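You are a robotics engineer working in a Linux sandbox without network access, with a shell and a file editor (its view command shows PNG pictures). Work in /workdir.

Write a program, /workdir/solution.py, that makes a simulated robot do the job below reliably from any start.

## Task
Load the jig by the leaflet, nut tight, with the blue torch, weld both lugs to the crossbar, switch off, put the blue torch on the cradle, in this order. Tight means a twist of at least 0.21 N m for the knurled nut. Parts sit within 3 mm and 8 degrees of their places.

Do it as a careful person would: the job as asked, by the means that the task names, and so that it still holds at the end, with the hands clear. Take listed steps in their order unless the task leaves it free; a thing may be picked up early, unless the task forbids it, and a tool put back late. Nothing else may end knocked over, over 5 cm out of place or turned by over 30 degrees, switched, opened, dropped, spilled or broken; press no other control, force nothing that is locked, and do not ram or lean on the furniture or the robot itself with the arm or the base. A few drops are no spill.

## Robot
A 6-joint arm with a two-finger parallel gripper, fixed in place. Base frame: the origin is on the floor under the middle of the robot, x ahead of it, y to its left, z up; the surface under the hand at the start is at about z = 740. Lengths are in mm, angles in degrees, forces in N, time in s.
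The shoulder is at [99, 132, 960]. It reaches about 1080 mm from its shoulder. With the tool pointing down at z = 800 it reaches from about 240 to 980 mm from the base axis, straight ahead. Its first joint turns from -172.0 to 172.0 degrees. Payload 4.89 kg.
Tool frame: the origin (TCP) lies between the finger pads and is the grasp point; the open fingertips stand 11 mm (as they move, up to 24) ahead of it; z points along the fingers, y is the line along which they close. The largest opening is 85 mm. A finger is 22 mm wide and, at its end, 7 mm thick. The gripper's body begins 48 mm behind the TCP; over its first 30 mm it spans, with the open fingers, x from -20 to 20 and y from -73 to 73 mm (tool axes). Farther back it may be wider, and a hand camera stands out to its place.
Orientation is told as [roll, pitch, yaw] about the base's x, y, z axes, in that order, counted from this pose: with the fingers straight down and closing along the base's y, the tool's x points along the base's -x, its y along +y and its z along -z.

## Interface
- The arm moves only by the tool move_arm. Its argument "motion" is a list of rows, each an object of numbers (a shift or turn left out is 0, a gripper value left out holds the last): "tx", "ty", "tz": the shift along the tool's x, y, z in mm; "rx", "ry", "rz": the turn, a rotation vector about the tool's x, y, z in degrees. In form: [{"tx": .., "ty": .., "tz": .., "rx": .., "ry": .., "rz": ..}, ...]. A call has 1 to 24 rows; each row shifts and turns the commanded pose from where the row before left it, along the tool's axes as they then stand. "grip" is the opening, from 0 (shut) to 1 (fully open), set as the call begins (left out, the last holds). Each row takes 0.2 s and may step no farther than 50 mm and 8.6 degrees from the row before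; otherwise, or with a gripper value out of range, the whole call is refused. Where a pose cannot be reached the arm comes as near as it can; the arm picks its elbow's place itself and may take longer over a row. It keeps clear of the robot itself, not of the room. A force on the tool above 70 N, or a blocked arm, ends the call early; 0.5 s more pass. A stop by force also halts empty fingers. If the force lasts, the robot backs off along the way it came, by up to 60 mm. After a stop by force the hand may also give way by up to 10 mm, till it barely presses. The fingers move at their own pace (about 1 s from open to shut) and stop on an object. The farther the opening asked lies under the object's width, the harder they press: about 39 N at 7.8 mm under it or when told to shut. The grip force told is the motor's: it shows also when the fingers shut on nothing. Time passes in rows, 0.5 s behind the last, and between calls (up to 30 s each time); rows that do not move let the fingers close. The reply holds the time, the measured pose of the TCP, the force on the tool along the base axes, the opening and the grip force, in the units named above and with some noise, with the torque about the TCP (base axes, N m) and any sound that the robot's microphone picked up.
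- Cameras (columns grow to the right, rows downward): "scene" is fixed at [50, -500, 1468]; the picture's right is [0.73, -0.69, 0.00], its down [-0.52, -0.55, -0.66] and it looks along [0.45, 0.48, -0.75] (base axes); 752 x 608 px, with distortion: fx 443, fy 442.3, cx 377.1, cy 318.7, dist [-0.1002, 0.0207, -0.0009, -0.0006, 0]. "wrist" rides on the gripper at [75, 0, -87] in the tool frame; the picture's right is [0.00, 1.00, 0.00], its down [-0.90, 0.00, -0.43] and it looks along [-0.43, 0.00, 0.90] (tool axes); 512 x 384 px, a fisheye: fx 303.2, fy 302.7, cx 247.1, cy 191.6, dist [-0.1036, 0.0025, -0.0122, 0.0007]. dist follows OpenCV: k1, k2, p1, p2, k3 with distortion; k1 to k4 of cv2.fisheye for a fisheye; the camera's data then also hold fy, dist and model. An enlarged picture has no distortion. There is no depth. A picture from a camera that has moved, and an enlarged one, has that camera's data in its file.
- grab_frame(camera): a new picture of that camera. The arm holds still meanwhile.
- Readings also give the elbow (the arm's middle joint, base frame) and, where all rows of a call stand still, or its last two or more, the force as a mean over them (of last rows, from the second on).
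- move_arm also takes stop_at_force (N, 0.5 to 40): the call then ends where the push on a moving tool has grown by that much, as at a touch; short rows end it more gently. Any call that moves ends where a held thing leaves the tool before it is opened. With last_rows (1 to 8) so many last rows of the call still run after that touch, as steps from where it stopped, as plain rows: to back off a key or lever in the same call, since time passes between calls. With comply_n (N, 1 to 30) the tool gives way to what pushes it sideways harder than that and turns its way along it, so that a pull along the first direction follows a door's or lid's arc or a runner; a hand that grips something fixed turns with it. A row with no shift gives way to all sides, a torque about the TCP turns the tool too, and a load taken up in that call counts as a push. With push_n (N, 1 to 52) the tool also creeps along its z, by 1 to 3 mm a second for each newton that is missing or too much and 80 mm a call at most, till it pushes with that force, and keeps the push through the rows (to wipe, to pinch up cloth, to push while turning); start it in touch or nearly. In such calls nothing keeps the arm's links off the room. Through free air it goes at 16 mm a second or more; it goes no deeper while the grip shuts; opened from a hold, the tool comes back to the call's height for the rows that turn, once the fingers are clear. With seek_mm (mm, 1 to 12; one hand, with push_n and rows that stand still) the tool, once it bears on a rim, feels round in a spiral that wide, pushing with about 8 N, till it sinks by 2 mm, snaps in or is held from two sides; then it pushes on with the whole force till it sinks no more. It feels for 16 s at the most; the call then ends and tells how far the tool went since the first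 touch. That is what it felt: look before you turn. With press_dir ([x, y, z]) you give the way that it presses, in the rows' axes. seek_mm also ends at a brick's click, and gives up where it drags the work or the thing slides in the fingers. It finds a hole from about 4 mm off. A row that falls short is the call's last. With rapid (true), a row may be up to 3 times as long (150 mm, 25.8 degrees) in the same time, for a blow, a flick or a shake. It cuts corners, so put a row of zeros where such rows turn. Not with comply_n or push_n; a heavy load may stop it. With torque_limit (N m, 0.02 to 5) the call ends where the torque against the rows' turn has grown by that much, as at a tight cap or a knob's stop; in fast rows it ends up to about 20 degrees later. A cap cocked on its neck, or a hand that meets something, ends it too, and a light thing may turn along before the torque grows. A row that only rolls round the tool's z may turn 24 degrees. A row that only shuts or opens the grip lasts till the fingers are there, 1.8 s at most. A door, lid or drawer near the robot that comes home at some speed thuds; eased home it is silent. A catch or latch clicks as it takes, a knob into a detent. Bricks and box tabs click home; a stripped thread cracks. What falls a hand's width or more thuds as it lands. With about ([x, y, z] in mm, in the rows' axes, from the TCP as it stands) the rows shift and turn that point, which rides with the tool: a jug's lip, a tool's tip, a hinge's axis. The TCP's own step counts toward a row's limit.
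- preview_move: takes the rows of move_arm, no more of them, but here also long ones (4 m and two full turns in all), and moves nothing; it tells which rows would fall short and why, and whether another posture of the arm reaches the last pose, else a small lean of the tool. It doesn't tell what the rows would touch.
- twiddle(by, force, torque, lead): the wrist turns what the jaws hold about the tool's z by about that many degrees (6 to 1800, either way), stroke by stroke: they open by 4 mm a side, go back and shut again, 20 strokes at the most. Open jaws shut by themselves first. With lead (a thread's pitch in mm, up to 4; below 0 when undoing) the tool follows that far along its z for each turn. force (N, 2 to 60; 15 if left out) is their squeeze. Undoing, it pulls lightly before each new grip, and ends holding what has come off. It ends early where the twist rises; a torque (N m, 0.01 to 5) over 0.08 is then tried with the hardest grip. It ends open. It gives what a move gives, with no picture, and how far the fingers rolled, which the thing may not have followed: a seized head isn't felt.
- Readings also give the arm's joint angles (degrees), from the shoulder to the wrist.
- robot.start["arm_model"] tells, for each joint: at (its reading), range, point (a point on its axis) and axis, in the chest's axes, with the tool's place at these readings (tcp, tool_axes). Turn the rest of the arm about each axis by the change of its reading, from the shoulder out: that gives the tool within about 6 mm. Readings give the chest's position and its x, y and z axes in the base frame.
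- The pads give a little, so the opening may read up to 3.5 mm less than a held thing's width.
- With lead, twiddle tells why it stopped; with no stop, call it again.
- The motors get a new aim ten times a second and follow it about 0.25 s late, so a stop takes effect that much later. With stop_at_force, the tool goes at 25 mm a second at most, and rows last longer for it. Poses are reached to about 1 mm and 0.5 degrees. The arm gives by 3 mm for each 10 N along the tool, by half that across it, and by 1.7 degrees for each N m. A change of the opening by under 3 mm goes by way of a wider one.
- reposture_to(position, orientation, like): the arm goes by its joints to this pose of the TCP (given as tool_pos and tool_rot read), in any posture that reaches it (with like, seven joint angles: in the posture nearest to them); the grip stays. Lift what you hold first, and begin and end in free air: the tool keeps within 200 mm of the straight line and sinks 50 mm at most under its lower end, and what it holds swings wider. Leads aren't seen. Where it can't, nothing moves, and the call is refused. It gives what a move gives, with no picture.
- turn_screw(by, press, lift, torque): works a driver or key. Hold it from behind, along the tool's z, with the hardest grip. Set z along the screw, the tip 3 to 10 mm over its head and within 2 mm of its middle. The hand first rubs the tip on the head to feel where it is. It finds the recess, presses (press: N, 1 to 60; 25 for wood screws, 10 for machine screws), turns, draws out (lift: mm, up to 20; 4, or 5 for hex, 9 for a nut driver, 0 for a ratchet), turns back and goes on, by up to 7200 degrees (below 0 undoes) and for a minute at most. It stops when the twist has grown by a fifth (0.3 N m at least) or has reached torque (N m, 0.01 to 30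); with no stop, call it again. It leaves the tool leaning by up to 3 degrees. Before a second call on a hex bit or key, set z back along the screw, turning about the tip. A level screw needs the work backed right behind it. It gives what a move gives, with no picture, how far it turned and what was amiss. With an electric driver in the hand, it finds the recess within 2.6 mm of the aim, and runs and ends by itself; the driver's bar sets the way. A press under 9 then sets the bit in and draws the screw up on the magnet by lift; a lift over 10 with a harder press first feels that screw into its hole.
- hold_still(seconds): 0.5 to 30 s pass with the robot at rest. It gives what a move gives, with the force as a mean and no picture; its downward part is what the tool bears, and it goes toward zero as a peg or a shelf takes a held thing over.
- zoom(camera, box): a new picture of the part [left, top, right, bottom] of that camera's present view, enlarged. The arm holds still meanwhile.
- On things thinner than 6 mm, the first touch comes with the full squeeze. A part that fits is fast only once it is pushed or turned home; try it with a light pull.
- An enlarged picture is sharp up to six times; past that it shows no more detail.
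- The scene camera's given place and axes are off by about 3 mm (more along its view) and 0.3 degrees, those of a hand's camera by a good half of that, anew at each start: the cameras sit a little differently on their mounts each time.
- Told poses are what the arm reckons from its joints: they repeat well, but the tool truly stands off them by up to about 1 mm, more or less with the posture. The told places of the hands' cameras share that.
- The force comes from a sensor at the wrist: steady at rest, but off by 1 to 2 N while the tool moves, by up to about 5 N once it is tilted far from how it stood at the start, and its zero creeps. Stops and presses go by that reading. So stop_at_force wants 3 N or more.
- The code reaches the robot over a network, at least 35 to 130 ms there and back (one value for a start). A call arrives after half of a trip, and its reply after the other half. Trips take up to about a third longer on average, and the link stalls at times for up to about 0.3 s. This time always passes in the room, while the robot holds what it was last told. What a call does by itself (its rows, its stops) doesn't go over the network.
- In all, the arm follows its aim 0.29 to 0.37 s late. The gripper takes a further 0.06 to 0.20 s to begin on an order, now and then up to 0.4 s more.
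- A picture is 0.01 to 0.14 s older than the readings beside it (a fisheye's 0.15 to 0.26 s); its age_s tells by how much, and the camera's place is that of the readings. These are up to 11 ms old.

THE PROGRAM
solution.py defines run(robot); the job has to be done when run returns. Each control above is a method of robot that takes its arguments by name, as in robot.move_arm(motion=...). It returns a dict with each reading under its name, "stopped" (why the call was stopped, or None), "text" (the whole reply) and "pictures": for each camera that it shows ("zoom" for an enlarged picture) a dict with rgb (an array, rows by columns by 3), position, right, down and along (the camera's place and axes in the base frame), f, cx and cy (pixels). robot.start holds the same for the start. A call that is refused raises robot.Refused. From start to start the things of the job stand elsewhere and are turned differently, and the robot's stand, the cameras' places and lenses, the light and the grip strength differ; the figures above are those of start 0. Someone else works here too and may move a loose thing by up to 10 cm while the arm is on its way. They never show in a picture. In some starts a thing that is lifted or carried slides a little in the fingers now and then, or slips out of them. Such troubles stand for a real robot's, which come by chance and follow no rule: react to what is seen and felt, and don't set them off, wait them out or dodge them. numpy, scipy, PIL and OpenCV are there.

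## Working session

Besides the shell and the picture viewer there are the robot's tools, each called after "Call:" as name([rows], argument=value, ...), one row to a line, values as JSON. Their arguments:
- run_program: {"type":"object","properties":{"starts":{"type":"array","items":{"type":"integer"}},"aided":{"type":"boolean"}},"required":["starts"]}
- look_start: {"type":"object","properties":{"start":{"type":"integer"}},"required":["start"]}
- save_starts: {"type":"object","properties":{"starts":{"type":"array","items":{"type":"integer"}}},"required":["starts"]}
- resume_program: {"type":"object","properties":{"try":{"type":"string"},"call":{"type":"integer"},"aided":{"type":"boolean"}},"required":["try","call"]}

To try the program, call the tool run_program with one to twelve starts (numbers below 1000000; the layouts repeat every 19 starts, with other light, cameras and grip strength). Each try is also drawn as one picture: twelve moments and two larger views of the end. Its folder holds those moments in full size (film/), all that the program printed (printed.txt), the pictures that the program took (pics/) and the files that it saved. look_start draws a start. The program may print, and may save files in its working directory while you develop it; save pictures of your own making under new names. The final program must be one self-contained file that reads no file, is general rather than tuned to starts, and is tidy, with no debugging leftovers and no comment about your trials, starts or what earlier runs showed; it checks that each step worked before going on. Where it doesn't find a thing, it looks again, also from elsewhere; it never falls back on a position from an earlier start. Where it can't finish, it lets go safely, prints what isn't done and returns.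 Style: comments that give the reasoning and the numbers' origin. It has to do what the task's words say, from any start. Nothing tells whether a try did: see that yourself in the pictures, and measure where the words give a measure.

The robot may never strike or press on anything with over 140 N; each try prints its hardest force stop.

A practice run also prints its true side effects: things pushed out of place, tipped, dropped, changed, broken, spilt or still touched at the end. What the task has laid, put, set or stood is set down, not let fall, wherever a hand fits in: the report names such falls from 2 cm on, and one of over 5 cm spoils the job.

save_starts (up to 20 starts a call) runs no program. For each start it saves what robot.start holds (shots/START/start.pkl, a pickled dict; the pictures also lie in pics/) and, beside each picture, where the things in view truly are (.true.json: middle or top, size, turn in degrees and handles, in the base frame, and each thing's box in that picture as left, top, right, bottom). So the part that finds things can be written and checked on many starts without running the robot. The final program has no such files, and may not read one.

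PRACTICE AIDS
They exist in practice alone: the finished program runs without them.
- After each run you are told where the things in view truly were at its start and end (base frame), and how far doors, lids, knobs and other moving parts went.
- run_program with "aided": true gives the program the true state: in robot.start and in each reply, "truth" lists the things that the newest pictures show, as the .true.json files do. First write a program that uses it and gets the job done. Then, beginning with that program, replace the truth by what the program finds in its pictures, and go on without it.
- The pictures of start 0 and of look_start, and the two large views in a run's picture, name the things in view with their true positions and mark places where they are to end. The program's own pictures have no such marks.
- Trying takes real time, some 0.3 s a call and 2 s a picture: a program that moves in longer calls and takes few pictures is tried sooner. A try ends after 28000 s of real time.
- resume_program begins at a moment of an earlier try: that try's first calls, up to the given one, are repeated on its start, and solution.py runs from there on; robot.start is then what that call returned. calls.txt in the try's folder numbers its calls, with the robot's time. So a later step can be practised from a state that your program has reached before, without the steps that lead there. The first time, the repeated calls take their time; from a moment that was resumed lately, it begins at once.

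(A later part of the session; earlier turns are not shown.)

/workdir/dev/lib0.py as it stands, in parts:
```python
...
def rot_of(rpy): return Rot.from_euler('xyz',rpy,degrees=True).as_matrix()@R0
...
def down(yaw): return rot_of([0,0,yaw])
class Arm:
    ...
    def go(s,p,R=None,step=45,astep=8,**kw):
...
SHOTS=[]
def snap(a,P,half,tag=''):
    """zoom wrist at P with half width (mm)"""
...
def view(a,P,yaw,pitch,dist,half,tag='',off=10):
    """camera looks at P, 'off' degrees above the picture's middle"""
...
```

View /tmp/a.png

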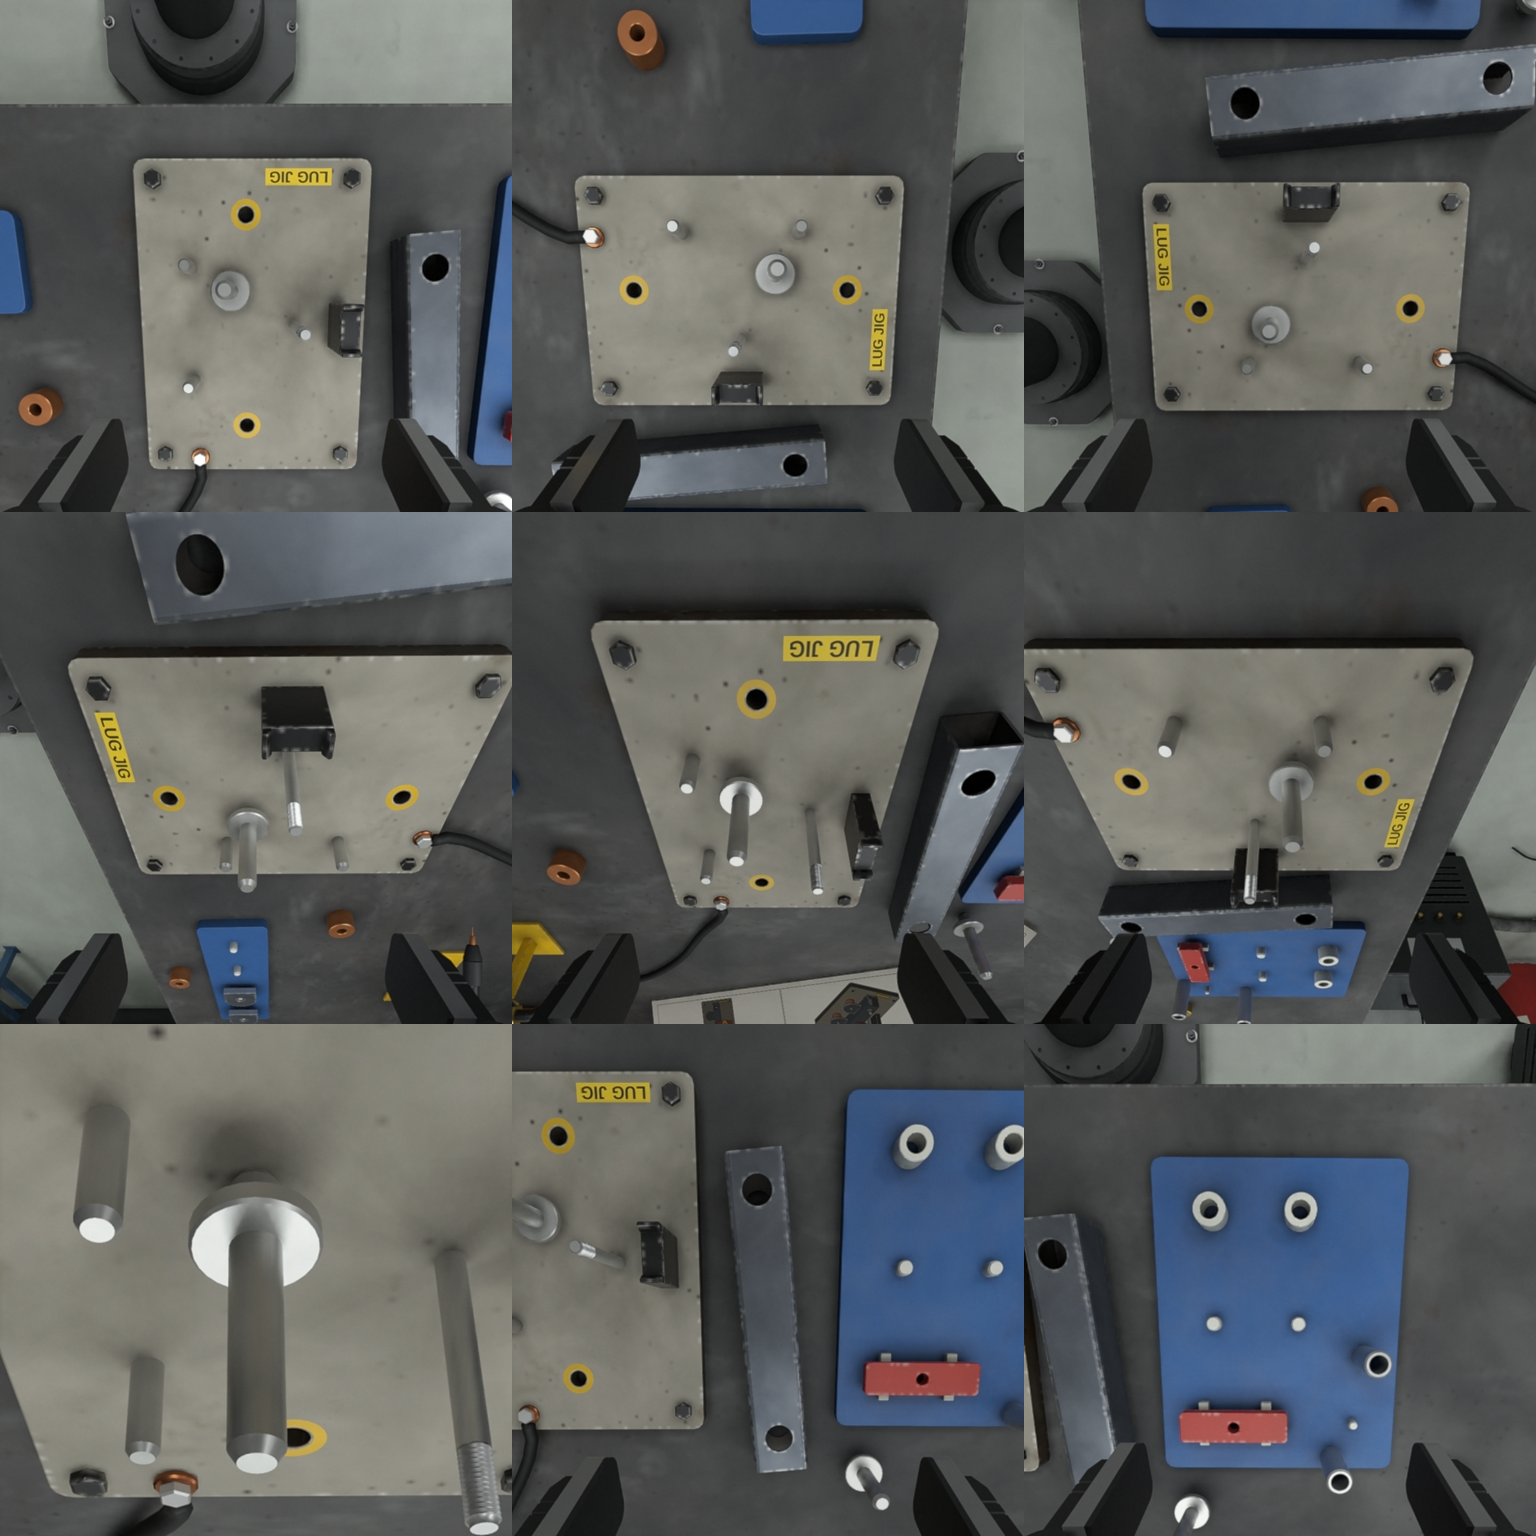

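View /tmp/b.png

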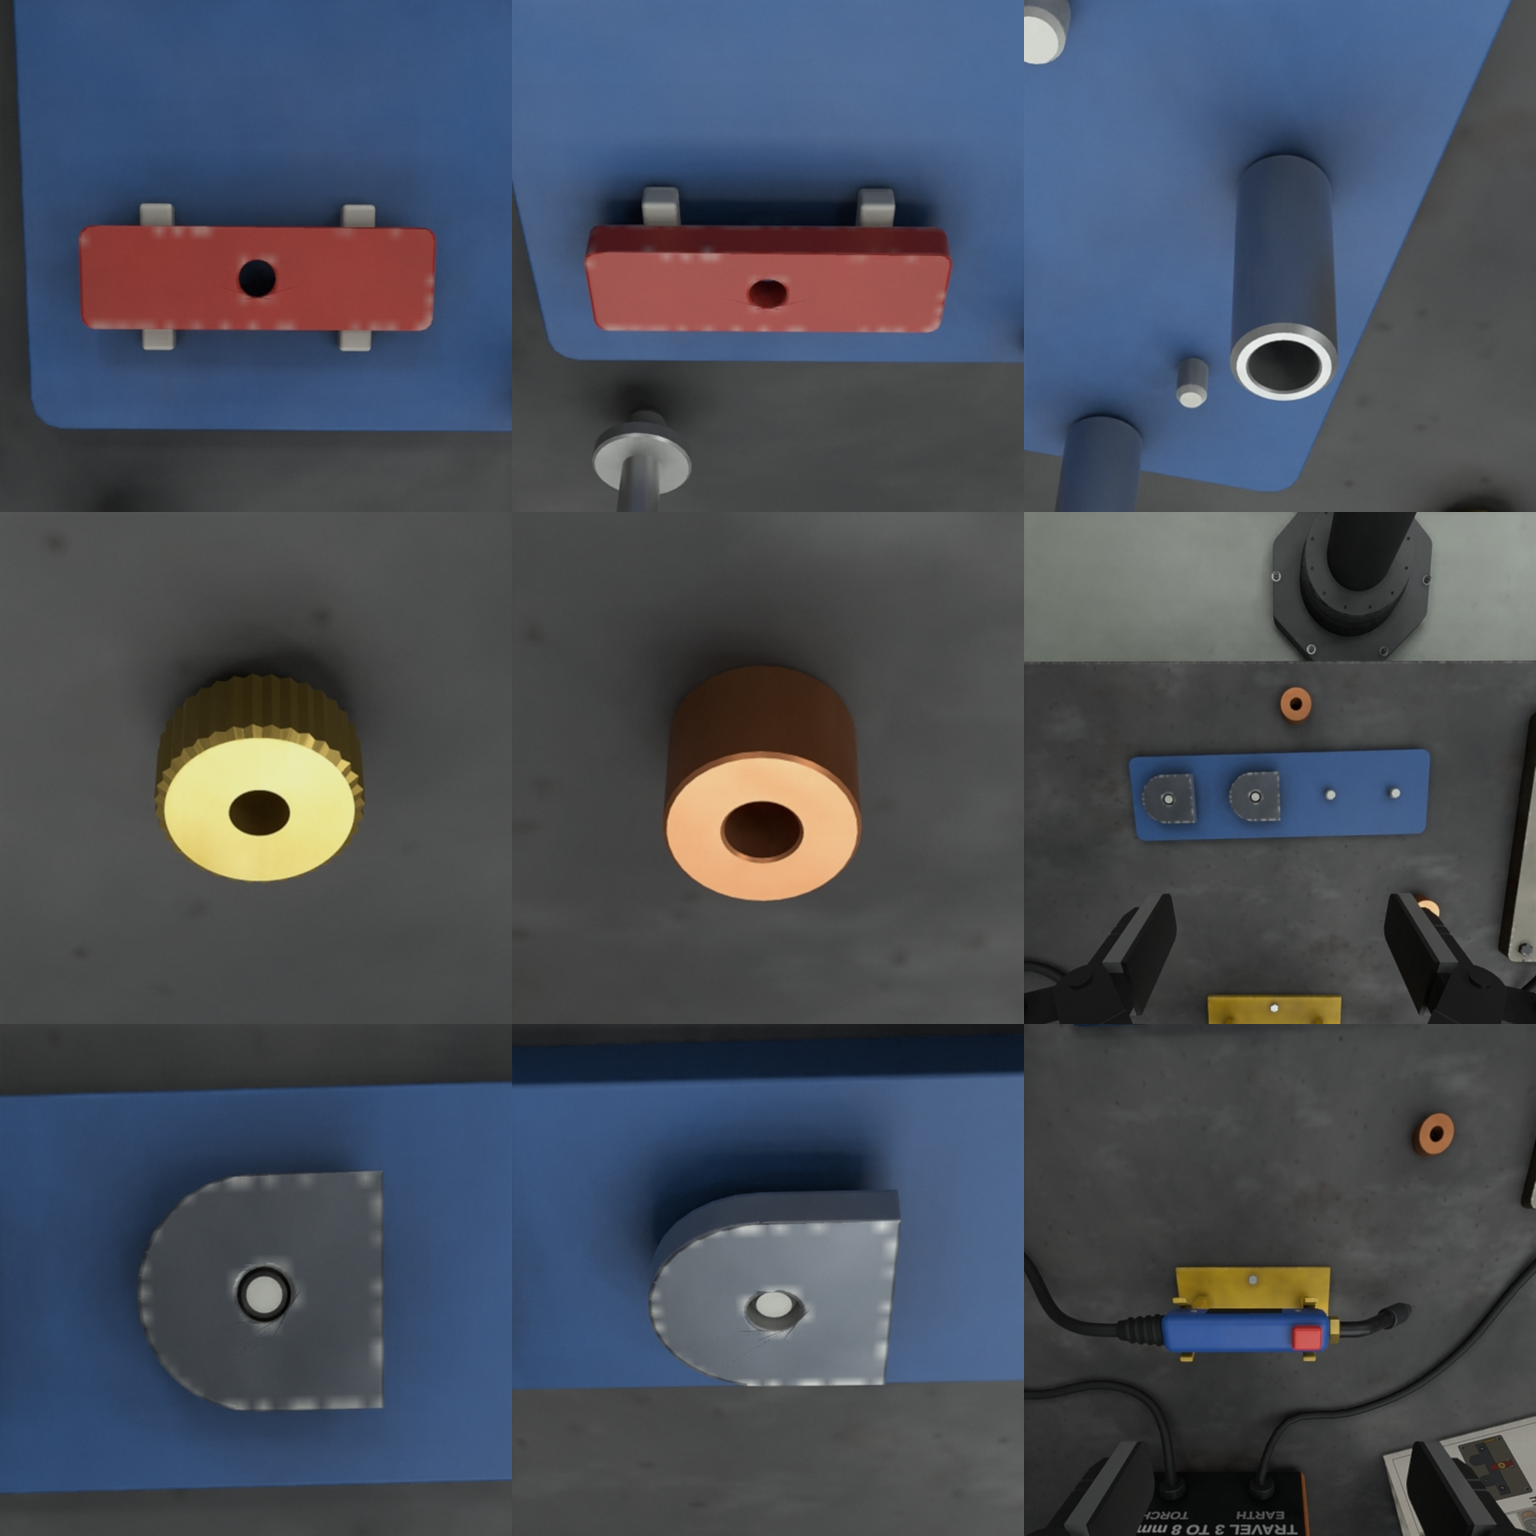

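View /tmp/c.png

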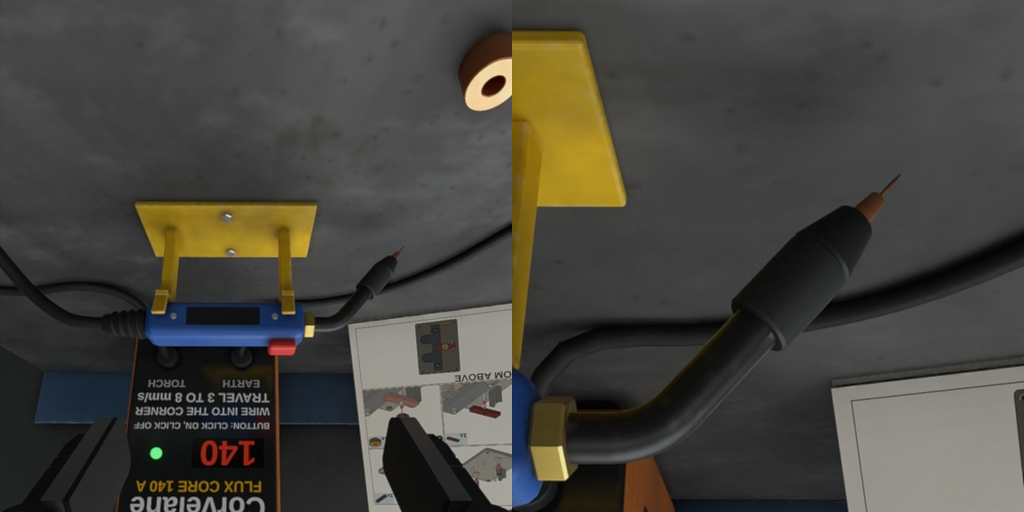

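```bash
cd /workdir; cat > dev/meas.py <<'E'
import sys; sys.path.insert(0,'/workdir/dev')
from lib0 import *
from scipy.optimize import least_squares
S=pickle.load(open('/workdir/runs/003_start4/shots.pkl','rb'))
def campose(s,x):
    pic=s['pic']; M=np.c_[pic['right'],pic['down'],pic['along']]; U,_,V=np.linalg.svd(M); M=U@V
    return pic['position']+M@x[:3], M@Rot.from_rotvec(x[3:6]).as_matrix()
def proj(s,P,x):
    C,M=campose(s,x); q=(np.atleast_2d(P)-C)@M; pic=s['pic']
    return q[:,:2]/q[:,2:]*pic['f']+[pic['cx'],pic['cy']]
def back(s,uv,z,x):
    C,M=campose(s,x); pic=s['pic']; d=M@np.array([(uv[0]-pic['cx'])/pic['f'],(uv[1]-pic['cy'])/pic['f'],1])
    return C+d*(z-C[2])/d[2]
def plane(s,O,U,V,half,res,x):
    n=int(2*half/res); g=(np.arange(n)-(n-1)/2)*res
    P=np.array(O)+g[None,:,None]*np.array(U)+g[:,None,None]*np.array(V)
    uv=proj(s,P.reshape(-1,3),x).reshape(n,n,2).astype(np.float32)
    return cv2.remap(s['pic']['rgb'],uv[...,0],uv[...,1],cv2.INTER_CUBIC)
def ringc(s,P,x):
    im=plane(s,P,[1,0,0],[0,1,0],20,0.1,x).astype(float)
    y=(im[...,0]+im[...,1])/2-im[...,2]
    m=(y>(np.percentile(y,90)+np.percentile(y,40))/2).astype(np.uint8)
    c=max(cv2.findContours(m,cv2.RETR_EXTERNAL,cv2.CHAIN_APPROX_NONE)[0],key=cv2.contourArea)
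    (u,v),(a,b),_=cv2.fitEllipse(c)
    return np.array(P)+[(u-199.5)*.1,(v-199.5)*.1,0],a*.1,b*.1
if __name__=='__main__':
    x=np.zeros(6)
    A=back(S[0],[246,214],756,x);B=back(S[0],[247,425],756,x);print(A,B)
    obs=[]
    for i in range(6):
        for k,P in enumerate((A,B)):
            c,a,b=ringc(S[i],P,x); print(i,k,c.round(2),round(a,2),round(b,2)); obs.append((i,k,proj(S[i],c,x)[0]))
    def res(v):
        return np.concatenate([proj(S[i],v[6+3*k:9+3*k],v[:6])[0]-uv for i,k,uv in obs])
    r=least_squares(res,np.r_[x,A,B],x_scale=[1,1,1,.003,.003,.003]+[1]*6); print(r.x.round(4),np.degrees(r.x[3:6]),r.fun.round(2),np.linalg.norm(r.x[6:9]-r.x[9:12]))
    np.save('/tmp/cal4.npy',r.x)
    for s in S[:8]:
        R=rot_of(s['rot']); pic=s['pic']; print((R.T@(pic['position']-s['p'])).round(2),(R.T@pic['along']).round(4),(R.T@pic['right']).round(4))
E
python3 dev/meas.py
```

```text
[ 484.15873601 -314.11461895  756.        ] [ 603.98701322 -433.55934196  756.        ]
0 0 [ 483.92 -314.53  756.  ] 22.86 23.05
0 1 [ 603.6  -433.76  756.  ] 23.11 23.17
1 0 [ 484.03 -315.74  756.  ] 22.95 23.05
1 1 [ 603.79 -435.01  756.  ] 23.03 23.1
2 0 [ 484.85 -314.6   756.  ] 22.96 23.02
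2 1 [ 604.63 -433.88  756.  ] 23.03 23.19
3 0 [ 484.73 -314.83  756.  ] 22.81 23.01
3 1 [ 604.17 -433.78  756.  ] 22.83 23.07
4 0 [ 484.33 -314.65  756.  ] 22.76 22.89
4 1 [ 603.67 -433.56  756.  ] 23.32 23.74
5 0 [ 484.09 -315.17  756.  ] 22.84 23.08
5 1 [ 603.78 -434.21  756.  ] 22.92 23.19
[-1.061200e+00  1.081100e+00 -5.718200e+00 -2.000000e-03  3.700000e-03
 -1.200000e-03  4.832934e+02 -3.143417e+02  7.559359e+02  6.056279e+02
 -4.356238e+02  7.561449e+02] [-0.11350666  0.209592   -0.06719744] [-0.07 -0.08  0.07  0.04  0.32  0.06  0.17  0.15 -0.11 -0.03 -0.18 -0.13
  0.14 -0.1   0.16  0.1  -0.02  0.12 -0.2   0.07 -0.18 -0.09 -0.1  -0.11] 172.26469545149936
[ 75.15  -0.64 -87.32] [-0.4301  0.0016  0.9027] [ 0.0012  1.     -0.0012]
[ 75.81   0.1  -87.45] [-4.311e-01  3.000e-04  9.023e-01] [ 3.e-04  1.e+00 -1.e-04]
[ 74.58  -0.2  -87.61] [-0.43    0.0012  0.9028] [ 7.e-04  1.e+00 -1.e-03]
[ 74.38  -0.33 -87.35] [-0.4293  0.0014  0.9032] [ 9.0e-04  1.0e+00 -1.1e-03]
[ 75.16  -0.49 -87.79] [-0.4309  0.002   0.9023] [ 5.0e-04  1.0e+00 -1.9e-03]
[ 7.569e+01  4.000e-02 -8.782e+01] [-4.313e-01  8.000e-04  9.021e-01] [ 1.100e-03  9.999e-01 -3.000e-04]
[ 74.82  -0.76 -87.55] [-0.4304  0.0017  0.9027] [ 2.0e-04  1.0e+00 -1.6e-03]
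[ 75.55  -0.48 -87.54] [-0.4305  0.0014  0.9026] [ 1.3e-03  1.0e+00 -9.0e-04]
```

```bash
cd /workdir; cat > dev/meas2.py <<'E'
from meas import *
x=np.zeros(6)
A=back(S[0],[246,214],756,x);B=back(S[0],[247,425],756,x)
obs=[]
for i in range(6):
    for k,P in enumerate((A,B)):
        c,a,b=ringc(S[i],P,x); obs.append((i,k,proj(S[i],c,x)[0]))
def jig(v,k): return np.array([v[6],v[7],v[9]])+(170*k-85)*np.array([np.cos(v[8]),np.sin(v[8]),0])
def res(v): return np.concatenate([proj(S[i],jig(v,k),v[:6])[0]-uv for i,k,uv in obs])
r=least_squares(res,np.r_[x,544,-374,-.78,756],x_scale=[1,1,1,.003,.003,.003,1,1,.01,1]); v=r.x;print(v.round(4),np.degrees(v[3:6]),np.degrees(v[8]),r.fun.round(2))
x=v[:6]; O=np.array([v[6],v[7],756.]); U=np.array([np.cos(v[8]),np.sin(v[8]),0]); V=np.cross([0,0,1],U); Z=np.array([0,0,1.])
JR=np.c_[U,V,Z]
def tri(lst):
    r=least_squares(lambda P:np.concatenate([proj(S[i],P,x)[0]-uv for i,uv in lst]),O); return ((r.x-O)@JR).round(2),r.fun.round(1)
def grid(im,half,res,step=10,c=(0,0)):
    im=im.copy(); n=im.shape[0]
    for k in range(-int(half//step),int(half//step)+1):
        p=int(round((n-1)/2+k*step/res)); col=(0,255,0) if k else (255,0,255)
        o=im.copy(); cv2.line(o,(p,0),(p,n),col,1); cv2.line(o,(0,p),(n,p),col,1); im=cv2.addWeighted(im,.75,o,.25,0)
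        cv2.putText(im,str(k*step+c[0]),(p+1,10),0,.33,(255,255,0)); cv2.putText(im,str(k*step+c[1]),(0,p-1),0,.33,(255,255,0))
    return im
def save(fn,ims): cv2.imwrite(fn,np.hstack(ims)[...,::-1])
if __name__=='__main__':
    print('peg near',tri([(0,(185,265)),(1,(801-512,226)),(2,(1247-1024,368)),(3,(224,867-512)),(4,(686-512,787-512)),(5,(1324-1024,750-512))]))
    print('peg far',tri([(0,(188,387.5)),(1,(672-512,226)),(2,(1367-1024,369)),(3,(342,866-512)),(4,(706-512,881-512)),(5,(1165-1024,750-512))]))
    print('stud',tri([(0,(305,335)),(1,(733-512,351)),(2,(1314-1024,247)),(3,(295,831-512)),(4,(817-512,891-512)),(5,(1250-1024,900-512))]))
    print('pin top',tri([(0,(224,290)),(1,(777-512,269)),(2,(1269-1024,331)),(3,(248,887-512)),(4,(736-512,860-512)),(5,(1292-1024,847-512))]))
    save('/tmp/a.png',[grid(plane(S[0],O,U,-V,135,.25,x),135,.25)])
E
cd dev; python3 meas2.py
```

```text
[-1.033800e+00  7.525000e-01 -2.133100e+00 -1.100000e-03  3.600000e-03
 -1.100000e-03  5.443460e+02 -3.747340e+02 -7.812000e-01  7.564237e+02] [-0.0608302   0.20657288 -0.06264333] -44.75837937975655 [-0.06 -0.05  0.07  0.    0.29  0.06  0.24  0.14 -0.09 -0.04 -0.24 -0.15
  0.1  -0.01  0.22  0.02 -0.03  0.12 -0.2   0.1  -0.15 -0.01 -0.15 -0.2 ]
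peg near (array([-45.03, -43.18,  29.67]), array([-0.8, -0.3,  0.5,  0.4, -0.5, -0.1,  1.3,  0.5,  0.8, -0.1, -0. ,
       -0.3]))
peg far (array([ 45.1 , -43.32,  30.06]), array([ 0.3,  0.4,  0.5,  0.1, -0.2, -1.3,  0.8,  1.4, -0.6, -1. , -0.2,
       -0.2]))
stud (array([-6.000e-02,  3.777e+01,  7.600e+01]), array([ 0.3, -1. ,  0.9, -0.3,  0.2,  0.2,  1. ,  0.1,  0.1, -0.3, -0.7,
        0.3]))
pin top (array([-26.8 , -11.44,  74.64]), array([ 0.6, -0.2,  0.4, -0.2,  0.5, -0.3, -0.6,  0.4,  0.3,  0.7, -0.2,
       -1. ]))
```

View /tmp/a.png

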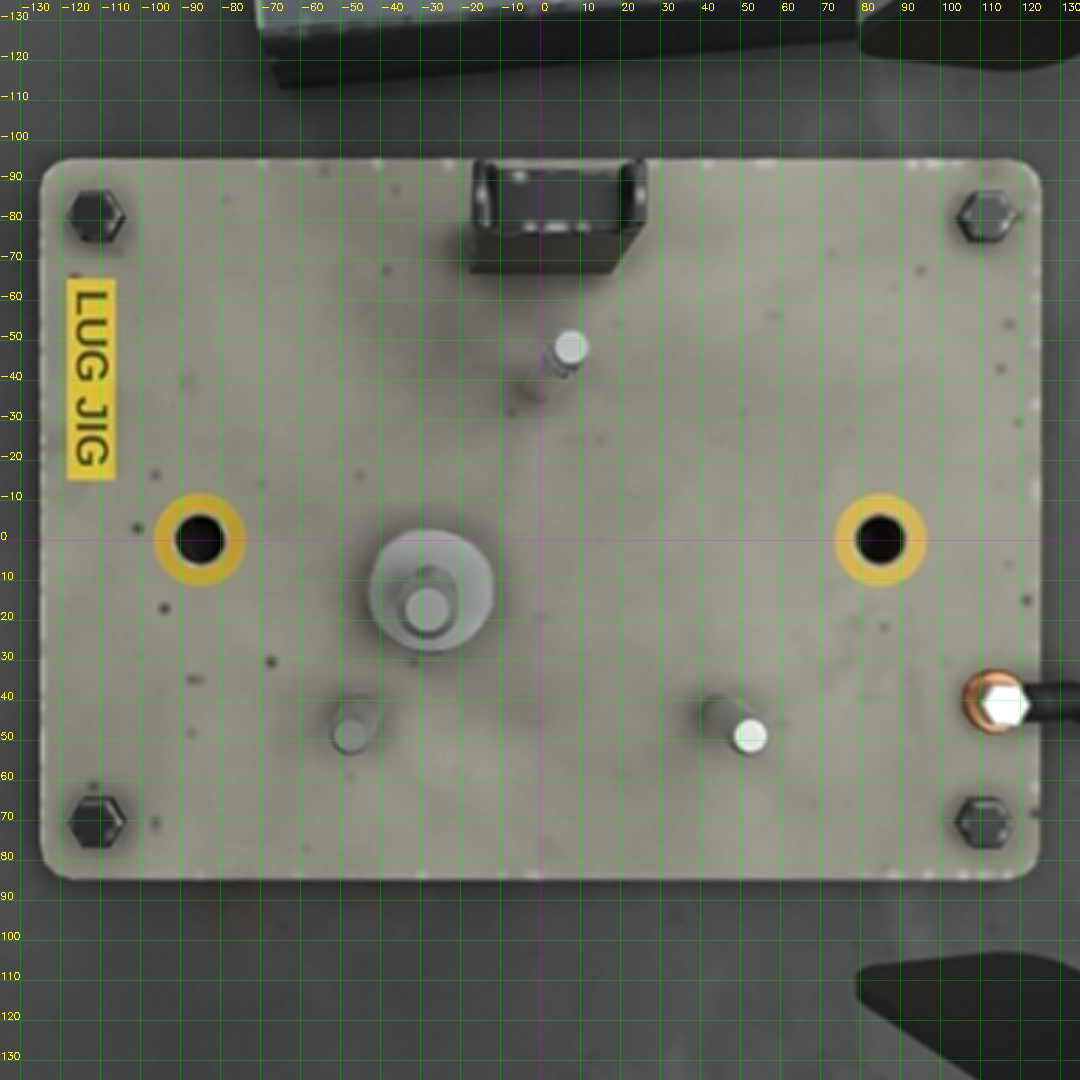

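```bash
cd /workdir/dev; cat > m3.py <<'E'
from meas2 import *
def side(i,P,half,res,step=5):
    C,M=campose(S[i],x); d=np.array(P)-C; d[2]=0; d/=np.linalg.norm(d); u=np.cross(d,Z)
    return grid(plane(S[i],P,u,-Z,half,res,x),half,res,step)
pin=O+JR@[-26.9,-11.4,0]
ims=[side(6,pin+[0,0,40],45,.18,10),side(6,O+JR@[0,38,45],45,.18,10),side(11,[822,-141,782],45,.18,10)]
i2=[side(12,[960,-157,750],22.5,.09),side(13,[469,-549,750],22.5,.09),grid(plane(S[15],[267,-588,767],U,-V,30,.12,x),30,.12,5)]
i3=[grid(plane(S[9],[787,-251,769],U,-V,50,.2,x),50,.2,10),grid(plane(S[3],O+JR@[0,81,40],U,-Z,50,.2,x),50,.2,10),grid(plane(S[4],O+JR@[-18,60,40],V,-Z,50,.2,x),50,.2,10)]
cv2.imwrite('/tmp/a.png',np.vstack([np.hstack([cv2.resize(k,(500,500)) for k in r]) for r in (ims,i2,i3)])[...,::-1])
d=np.array([1,1,0])/2**.5
a=grid(plane(S[18],np.array([460,-756,810])+d*40,d,-Z,150,.3,x),150,.3,10,c=(40,0))[250:750]
b=grid(plane(S[19],np.array([460,-756,800])+d*110,d,-Z,50,.1,x),50,.1,10,c=(110,0))[100:900]
cv2.imwrite('/tmp/b.png',np.vstack([a,b])[...,::-1])
E
python3 m3.py
```

```text
[-1.033800e+00  7.525000e-01 -2.133100e+00 -1.100000e-03  3.600000e-03
 -1.100000e-03  5.443460e+02 -3.747340e+02 -7.812000e-01  7.564237e+02] [-0.0608302   0.20657288 -0.06264333] -44.75837937975655 [-0.06 -0.05  0.07  0.    0.29  0.06  0.24  0.14 -0.09 -0.04 -0.24 -0.15
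  0.1  -0.01  0.22  0.02 -0.03  0.12 -0.2   0.1  -0.15 -0.01 -0.15 -0.2 ]
```

View /tmp/a.png

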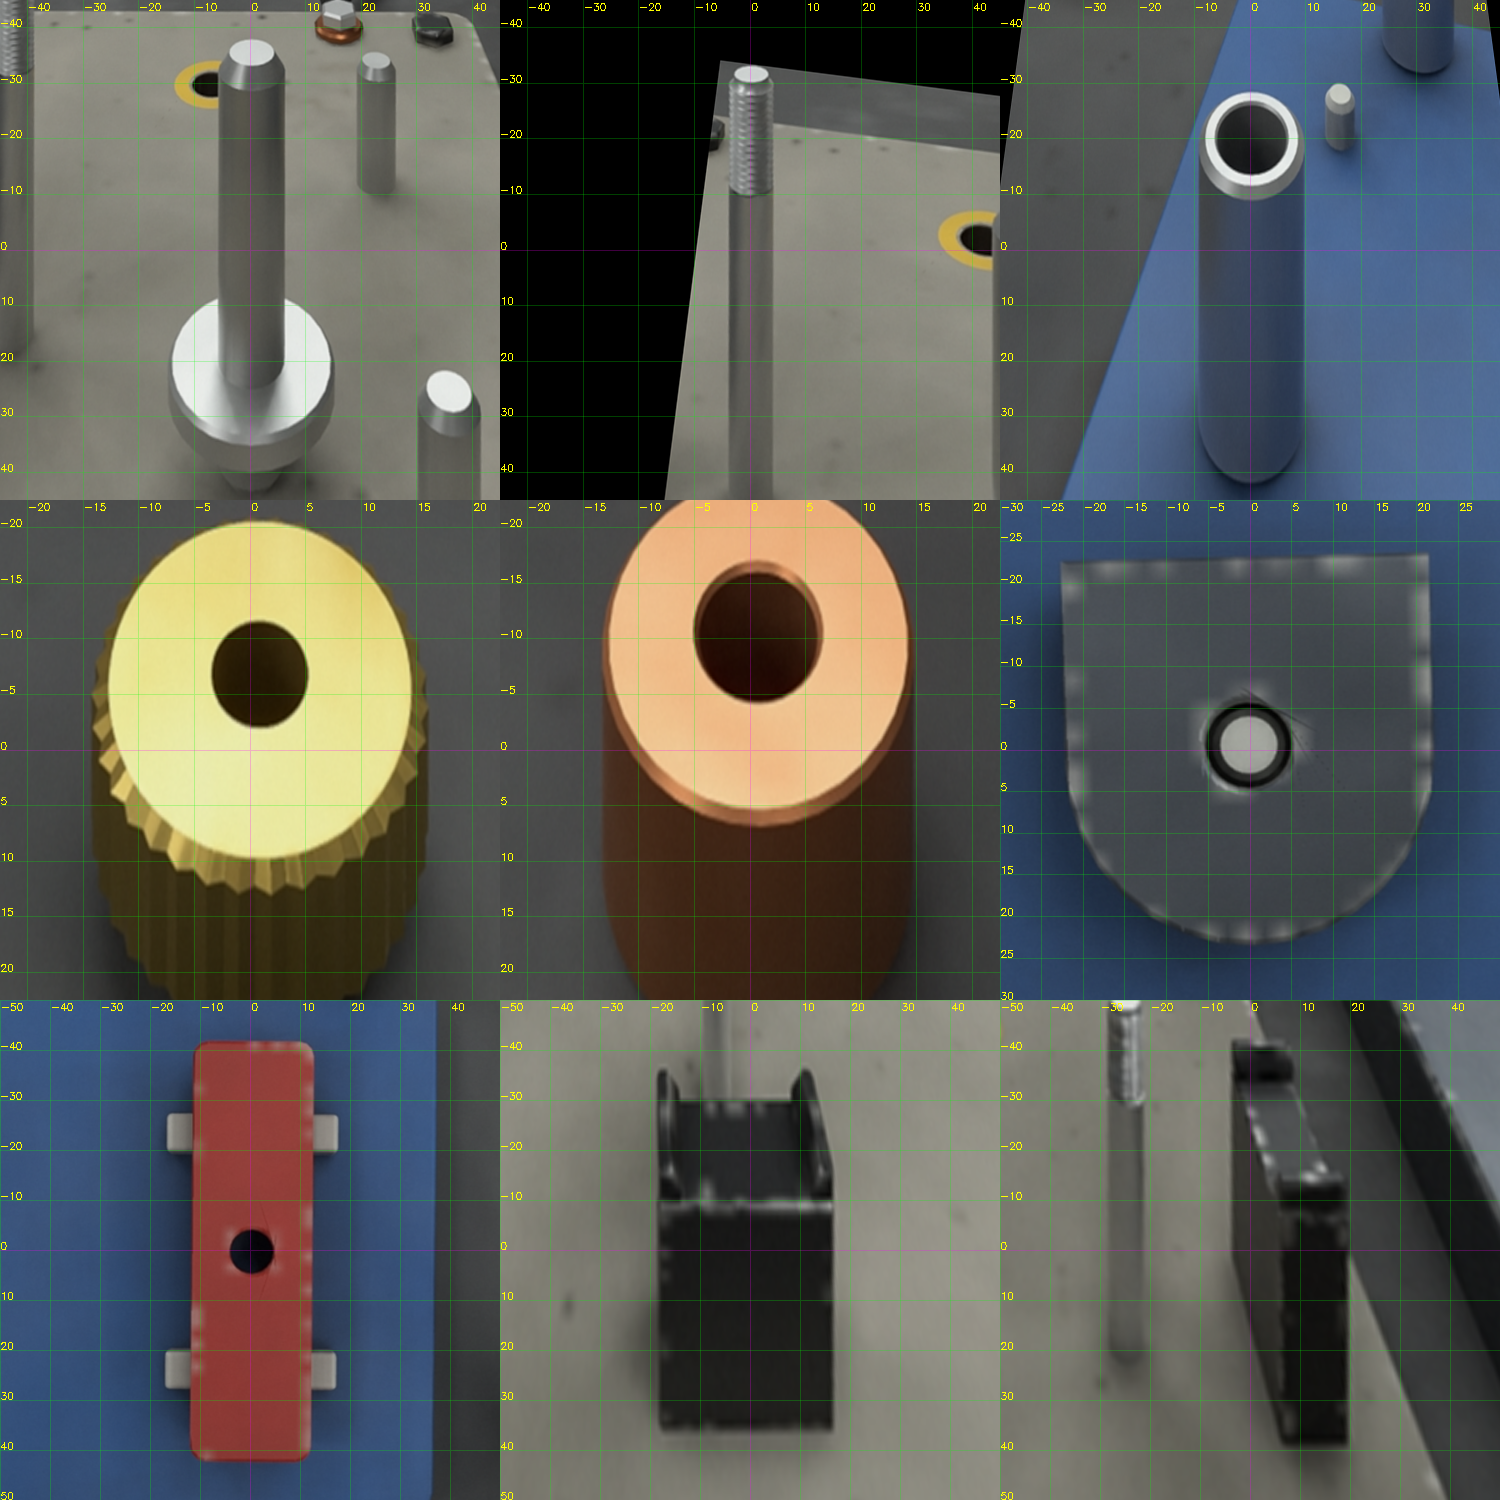

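View /tmp/b.png

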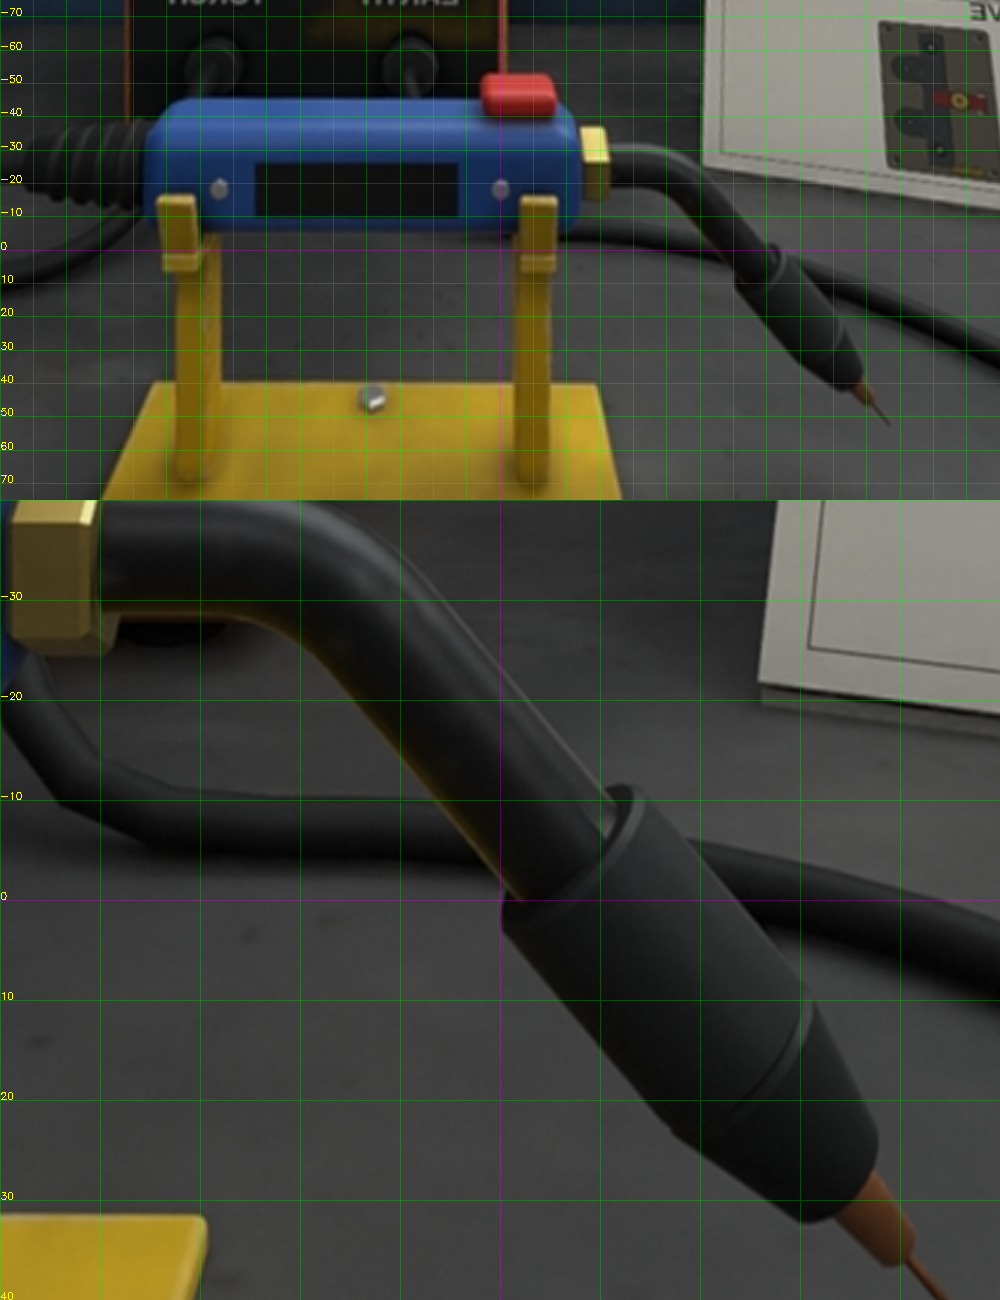

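```bash
cd /workdir; cat >> dev/lib0.py <<'E'

Z=np.array([0,0,1.])
def sync(a):
    a.p=np.array(a.last['tool_pos'],float); a.R=rot_of(a.last['tool_rot'])
def mv(a,p,R=None,**kw):
    R=a.R if R is None else R
    sync(a); r=a.go(p,R,**kw); return r
def fine(a,p,R,**kw):
    mv(a,p,R,**kw); return mv(a,p,R)
def show(tag,r):
    print(tag,'t',r['t'],r['tool_pos'],r['tool_rot'],'F',r['contact_force'],'T',r['wrist_torque'],'op',r['opening'],r['grasp_force'],'STOP:' ,r['stopped'],[l for l in r['text'].split('\n') if l.split(':')[0] not in ('t','tool_pos','tool_rot','contact_force','wrist_torque','opening','grasp_force','joint angles','elbow','chest position','chest axes',"joints allow a turn about the tool's z of")])
def grip(a,mm):
    a.last=a.r.move_arm(motion=[dict(tx=0)],grip=mm/85.); return a.last
E
cat dev/lib0.py > solution.py; cat >> solution.py <<'E'
O=np.array([544.4,-374.75,756.]); JY=-44.85; JR=Rot.from_euler('z',JY,degrees=True).as_matrix()
def J(u,v,z): return O+JR@[u,v,z]
def pick(a,tag,p,yaw,w,inh=20,half=45):
    p=np.array(p,float); R=down(yaw)
    mv(a,[a.p[0],a.p[1],930]); mv(a,[p[0],p[1],930],R,grip=(w+16)/85.)
    fine(a,p+Z*65,R); snap(a,p-Z*15,50,tag+' before')
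    show(tag+' down',mv(a,p,R,step=5,stop_at_force=6))
    show(tag+' shut',grip(a,0))
    mv(a,p+Z*20,R,step=5); mv(a,[p[0],p[1],930],R,step=25); show(tag+' up',a.r.hold_still(seconds=.5))
    snap(a,a.p-Z*inh,half,tag+' hand')
def place(a,tag,p,yaw,w,h):
    R=down(yaw)
    mv(a,[p[0],p[1],930],R,step=30); fine(a,p+Z*h,R); show(tag+' over',a.last); snap(a,a.p-Z*30,45,tag+' over')
    r=mv(a,p-Z*2,R,step=max(2,(h+2)/24+.01),stop_at_force=6); show(tag+' in %.1f'%(r['tool_pos'][2]-p[2]),r)
    if r['tool_pos'][2]-p[2]>2:
        a.last=r=a.r.move_arm(motion=[dict(tx=0)]*5,push_n=10,seek_mm=4); show(tag+' seek %.1f'%(r['tool_pos'][2]-p[2]),r)
        a.last=r=a.r.move_arm(motion=[dict(tx=0)]*15,push_n=10,comply_n=2); show(tag+' push %.1f'%(r['tool_pos'][2]-p[2]),r)
    show(tag+' open',grip(a,w+10))
    sync(a); mv(a,a.p+Z*25,R,step=8); mv(a,[p[0],p[1],930],R)
def run(robot):
    a=Arm(robot); a.go([500,-330,930],down(-45))
    for i in range(3):
        r=robot.hold_still(seconds=.5); g=robot.grab_frame(camera='wrist'); print(r['t'],r['tool_pos'],r['tool_rot'],g['pictures']['wrist']['position'],g['pictures']['wrist']['along'],g.keys())
    a.last=r
    pick(a,'pin1',J(-26.9,-11.4,70),-45,12,30); place(a,'pin1',J(-85,0,56),JY,12,20)
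    pick(a,'pin2',[815,-332,810],-45,12,30); place(a,'pin2',J(85,0,56),JY,12,20)
    pick(a,'bush1',[822,-141,800],-45,19); place(a,'bush1',J(-85,0,53),JY,19,62)
    pick(a,'bush2',[865,-217,800],-45,19); place(a,'bush2',J(85,0,53),JY,19,62)
    d=np.array([np.cos(np.radians(-40)),np.sin(np.radians(-40)),0])
    pick(a,'bar',np.array([677,-301,775])-d*28,-40,40,20,80); place(a,'bar',J(-28,0,40),JY,40,62)
    pick(a,'sp1',[469,-549,767],-45,28); place(a,'sp1',J(45,-43.3,27),JY-90,28,36)
    pick(a,'sp2',[236,-503,767],-45,28); place(a,'sp2',J(-45,-43.3,27),JY-90,28,36)
    d=np.array([np.cos(np.radians(46)),np.sin(np.radians(46)),0])
    pick(a,'lug1',np.array([267,-588,778])+d*6,46,44); place(a,'lug1',J(45,-37.3,39),JY+90,44,32)
    pick(a,'lug2',np.array([212,-646,778])+d*6,46,44); place(a,'lug2',J(-45,-37.3,39),JY+90,44,32)
    pick(a,'strap',[787,-251,780],45,24); place(a,'strap',J(0,38,66),JY+90,24,36)
    pick(a,'nut',[960,-157,767],-10,30)
    p=J(0,38,76+27); R=down(JY)
    mv(a,[p[0],p[1],930],R,step=30); fine(a,p+Z*6,R); snap(a,a.p-Z*30,45,'nut over')
    show('nut on',mv(a,p-Z*8,R,step=1,stop_at_force=4))
    pickle.dump(SHOTS,open('shots.pkl','wb'))
    for i in range(3):
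        a.last=r=robot.twiddle(by=1800,force=15,torque=0.3,lead=1.25); show('twiddle',r)
    sync(a); grip(a,50); mv(a,a.p+Z*100,R)
    view(a,J(0,0,40),JY+90,-20,260,110,'end')
    pickle.dump(SHOTS,open('shots.pkl','wb'))
E
```

```text
(no output)
```

Call:
run_program(starts=[4])

```text
start 4: the program ran to its end; ended at 454 s after 280 calls; force stops 0; side effects: none; picture: runs/004_start4/film.png
truly, at the start (base frame, mm): crossbar middle [677.0, -301.0, 760.0], turned -130.0 degrees; locating pin middle [815.0, -332.0, 777.0], turned -43.0 degrees; pivot bush middle [865.0, -217.0, 777.0], turned 137.0 degrees; copper spacer middle [236.0, -503.0, 750.0], turned -91.0 degrees; lug plate middle [267.0, -588.0, 763.0], turned -134.0 degrees; locating pin middle [517.0, -364.0, 793.0], turned -148.0 degrees; pivot bush middle [822.0, -141.0, 777.0], turned 171.0 degrees; copper spacer middle [469.0, -549.0, 750.0], turned -144.0 degrees; lug plate middle [212.0, -646.0, 763.0], turned -134.0 degrees; clamp strap middle [787.0, -251.0, 764.0], turned -135.0 degrees; knurled nut middle [960.0, -157.0, 748.0], turned 164.0 degrees; blue torch middle [479.0, -738.0, 807.0], turned -135.0 degrees; cradle top [460.0, -756.0, 819.0], turned -135.0 degrees; blue lug board middle [283.0, -571.0, 752.0], turned -134.0 degrees
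truly, at the end (base frame, mm): crossbar middle [544.0, -375.0, 782.0], turned -135.0 degrees; locating pin middle [605.0, -434.0, 779.0], turned -30.0 degrees; pivot bush middle [604.0, -434.0, 787.0], turned 150.0 degrees; copper spacer middle [482.0, -374.0, 766.0], turned 180.0 degrees; lug plate middle [266.0, -592.0, 763.0], turned -131.0 degrees; locating pin middle [484.0, -315.0, 779.0], turned -149.0 degrees; pivot bush middle [484.0, -315.0, 787.0], turned 172.0 degrees; copper spacer middle [525.0, -545.0, 750.0], turned -144.0 degrees; lug plate middle [214.0, -652.0, 763.0], turned -131.0 degrees; clamp strap middle [787.0, -251.0, 764.0], turned -135.0 degrees; knurled nut middle [960.0, -157.0, 748.0], turned 164.0 degrees; blue torch middle [479.0, -738.0, 807.0], turned -135.0 degrees; cradle top [460.0, -756.0, 819.0], turned -135.0 degrees; blue lug board middle [282.0, -574.0, 752.0], turned -131.0 degrees
truly, parts that move: red torch button slides from 0 (shut) to 4 (open) mm: -0 at the start, -0 to -0 on the way, -0 at the end
0.9, 98.7] F [-0.1, -0.2, -0.7] T [0.04, -0.04, 0.0] op 0.0 15.9 STOP: None ['mean force: [-0.09, -0.13, -0.51]']
strap up t 351.0 [290.7, -475.5, 784.1] [-13.5, -1.2, 99.2] F [0.3, 0.1, -0.3] T [-0.01, 0.04, 0.0] op 0.0 15.3 STOP: None ['mean force: [0.06, -0.06, -0.31]']
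strap over t 353.7 [292.2, -473.9, 786.4] [-14.0, -1.1, 99.2] F [0.3, 0.3, -0.6] T [-0.05, 0.01, -0.01] op 0.0 15.8 STOP: None ['out of reach, approached as far as the arm can: row 1 (row 1: joint 6 at its end (1 is at the shoulder); short by 44.0 mm and 8.0 degrees)']
strap in -30.5 t 362.8 [294.7, -454.8, 791.5] [-14.9, -1.4, 99.3] F [0.4, 0.4, -0.5] T [-0.03, 0.04, -0.02] op 0.0 16.7 STOP: None ['out of reach, approached as far as the arm can: row 3 (row 3: joint 6 at its end (1 is at the shoulder); short by 3.0 mm and 1.0 degrees)']
strap open t 364.2 [294.7, -454.8, 791.5] [-14.9, -1.4, 99.3] F [0.2, 0.1, -0.4] T [0.0, 0.0, -0.01] op 34.0 0.0 STOP: None ['mean force: [0.26, 0.35, -0.53]']
nut down t 377.9 [286.9, -421.7, 791.7] [-17.5, -2.4, 97.5] F [0.2, 0.5, -0.2] T [-0.05, 0.03, -0.02] op 46.0 0.0 STOP: None []
nut shut t 379.4 [286.9, -421.7, 791.7] [-17.5, -2.4, 97.5] F [0.1, 0.6, -0.1] T [-0.06, 0.01, -0.02] op 0.0 15.0 STOP: None ['mean force: [0.21, 0.43, -0.13]']
nut up t 390.3 [273.7, -384.7, 792.0] [-18.5, -3.2, 95.2] F [0.1, 0.1, 0.0] T [0.02, -0.01, -0.02] op 0.0 15.9 STOP: None ['mean force: [0.18, -0.1, -0.13]']
nut on t 442.3 [207.4, -287.4, 811.6] [-27.7, -12.3, 72.8] F [-0.1, 0.7, 0.1] T [-0.07, -0.02, -0.06] op 0.0 15.3 STOP: None []
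twiddle t 444.5 [207.4, -287.4, 811.6] [-27.7, -12.3, 72.8] F [-0.1, 0.7, -0.1] T [-0.07, -0.03, -0.06] op 0.0 15.3 STOP: the jaws are shut, and hold nothing ['mean force: [-0.28, 0.8, 0.04]', 'fingers rolled: 0.0', 'strokes: 0', 'stopped: the jaws are shut, and hold nothing']
twiddle t 446.6 [207.4, -287.4, 811.6] [-27.7, -12.3, 72.8] F [-0.5, 1.0, 0.1] T [-0.1, -0.06, -0.07] op 0.0 15.4 STOP: the jaws are shut, and hold nothing ['mean force: [-0.32, 0.74, 0.05]', 'fingers rolled: 0.0', 'strokes: 0', 'stopped: the jaws are shut, and hold nothing']
twiddle t 448.8 [207.4, -287.4, 811.6] [-27.7, -12.3, 72.8] F [-0.5, 0.9, 0.0] T [-0.09, -0.07, -0.08] op 0.0 15.4 STOP: the jaws are shut, and hold nothing ['mean force: [-0.37, 0.72, 0.01]', 'fingers rolled: 0.0', 'strokes: 0', 'stopped: the jaws are shut, and hold nothing']
end [ 509. -411.  951.] [198.7, -208.5, 821.9] [-27.4, -5.8, 93.7] [-117.2, -23.6, 0.0, 159.3, 116.1, 69.6, 147.0]
```

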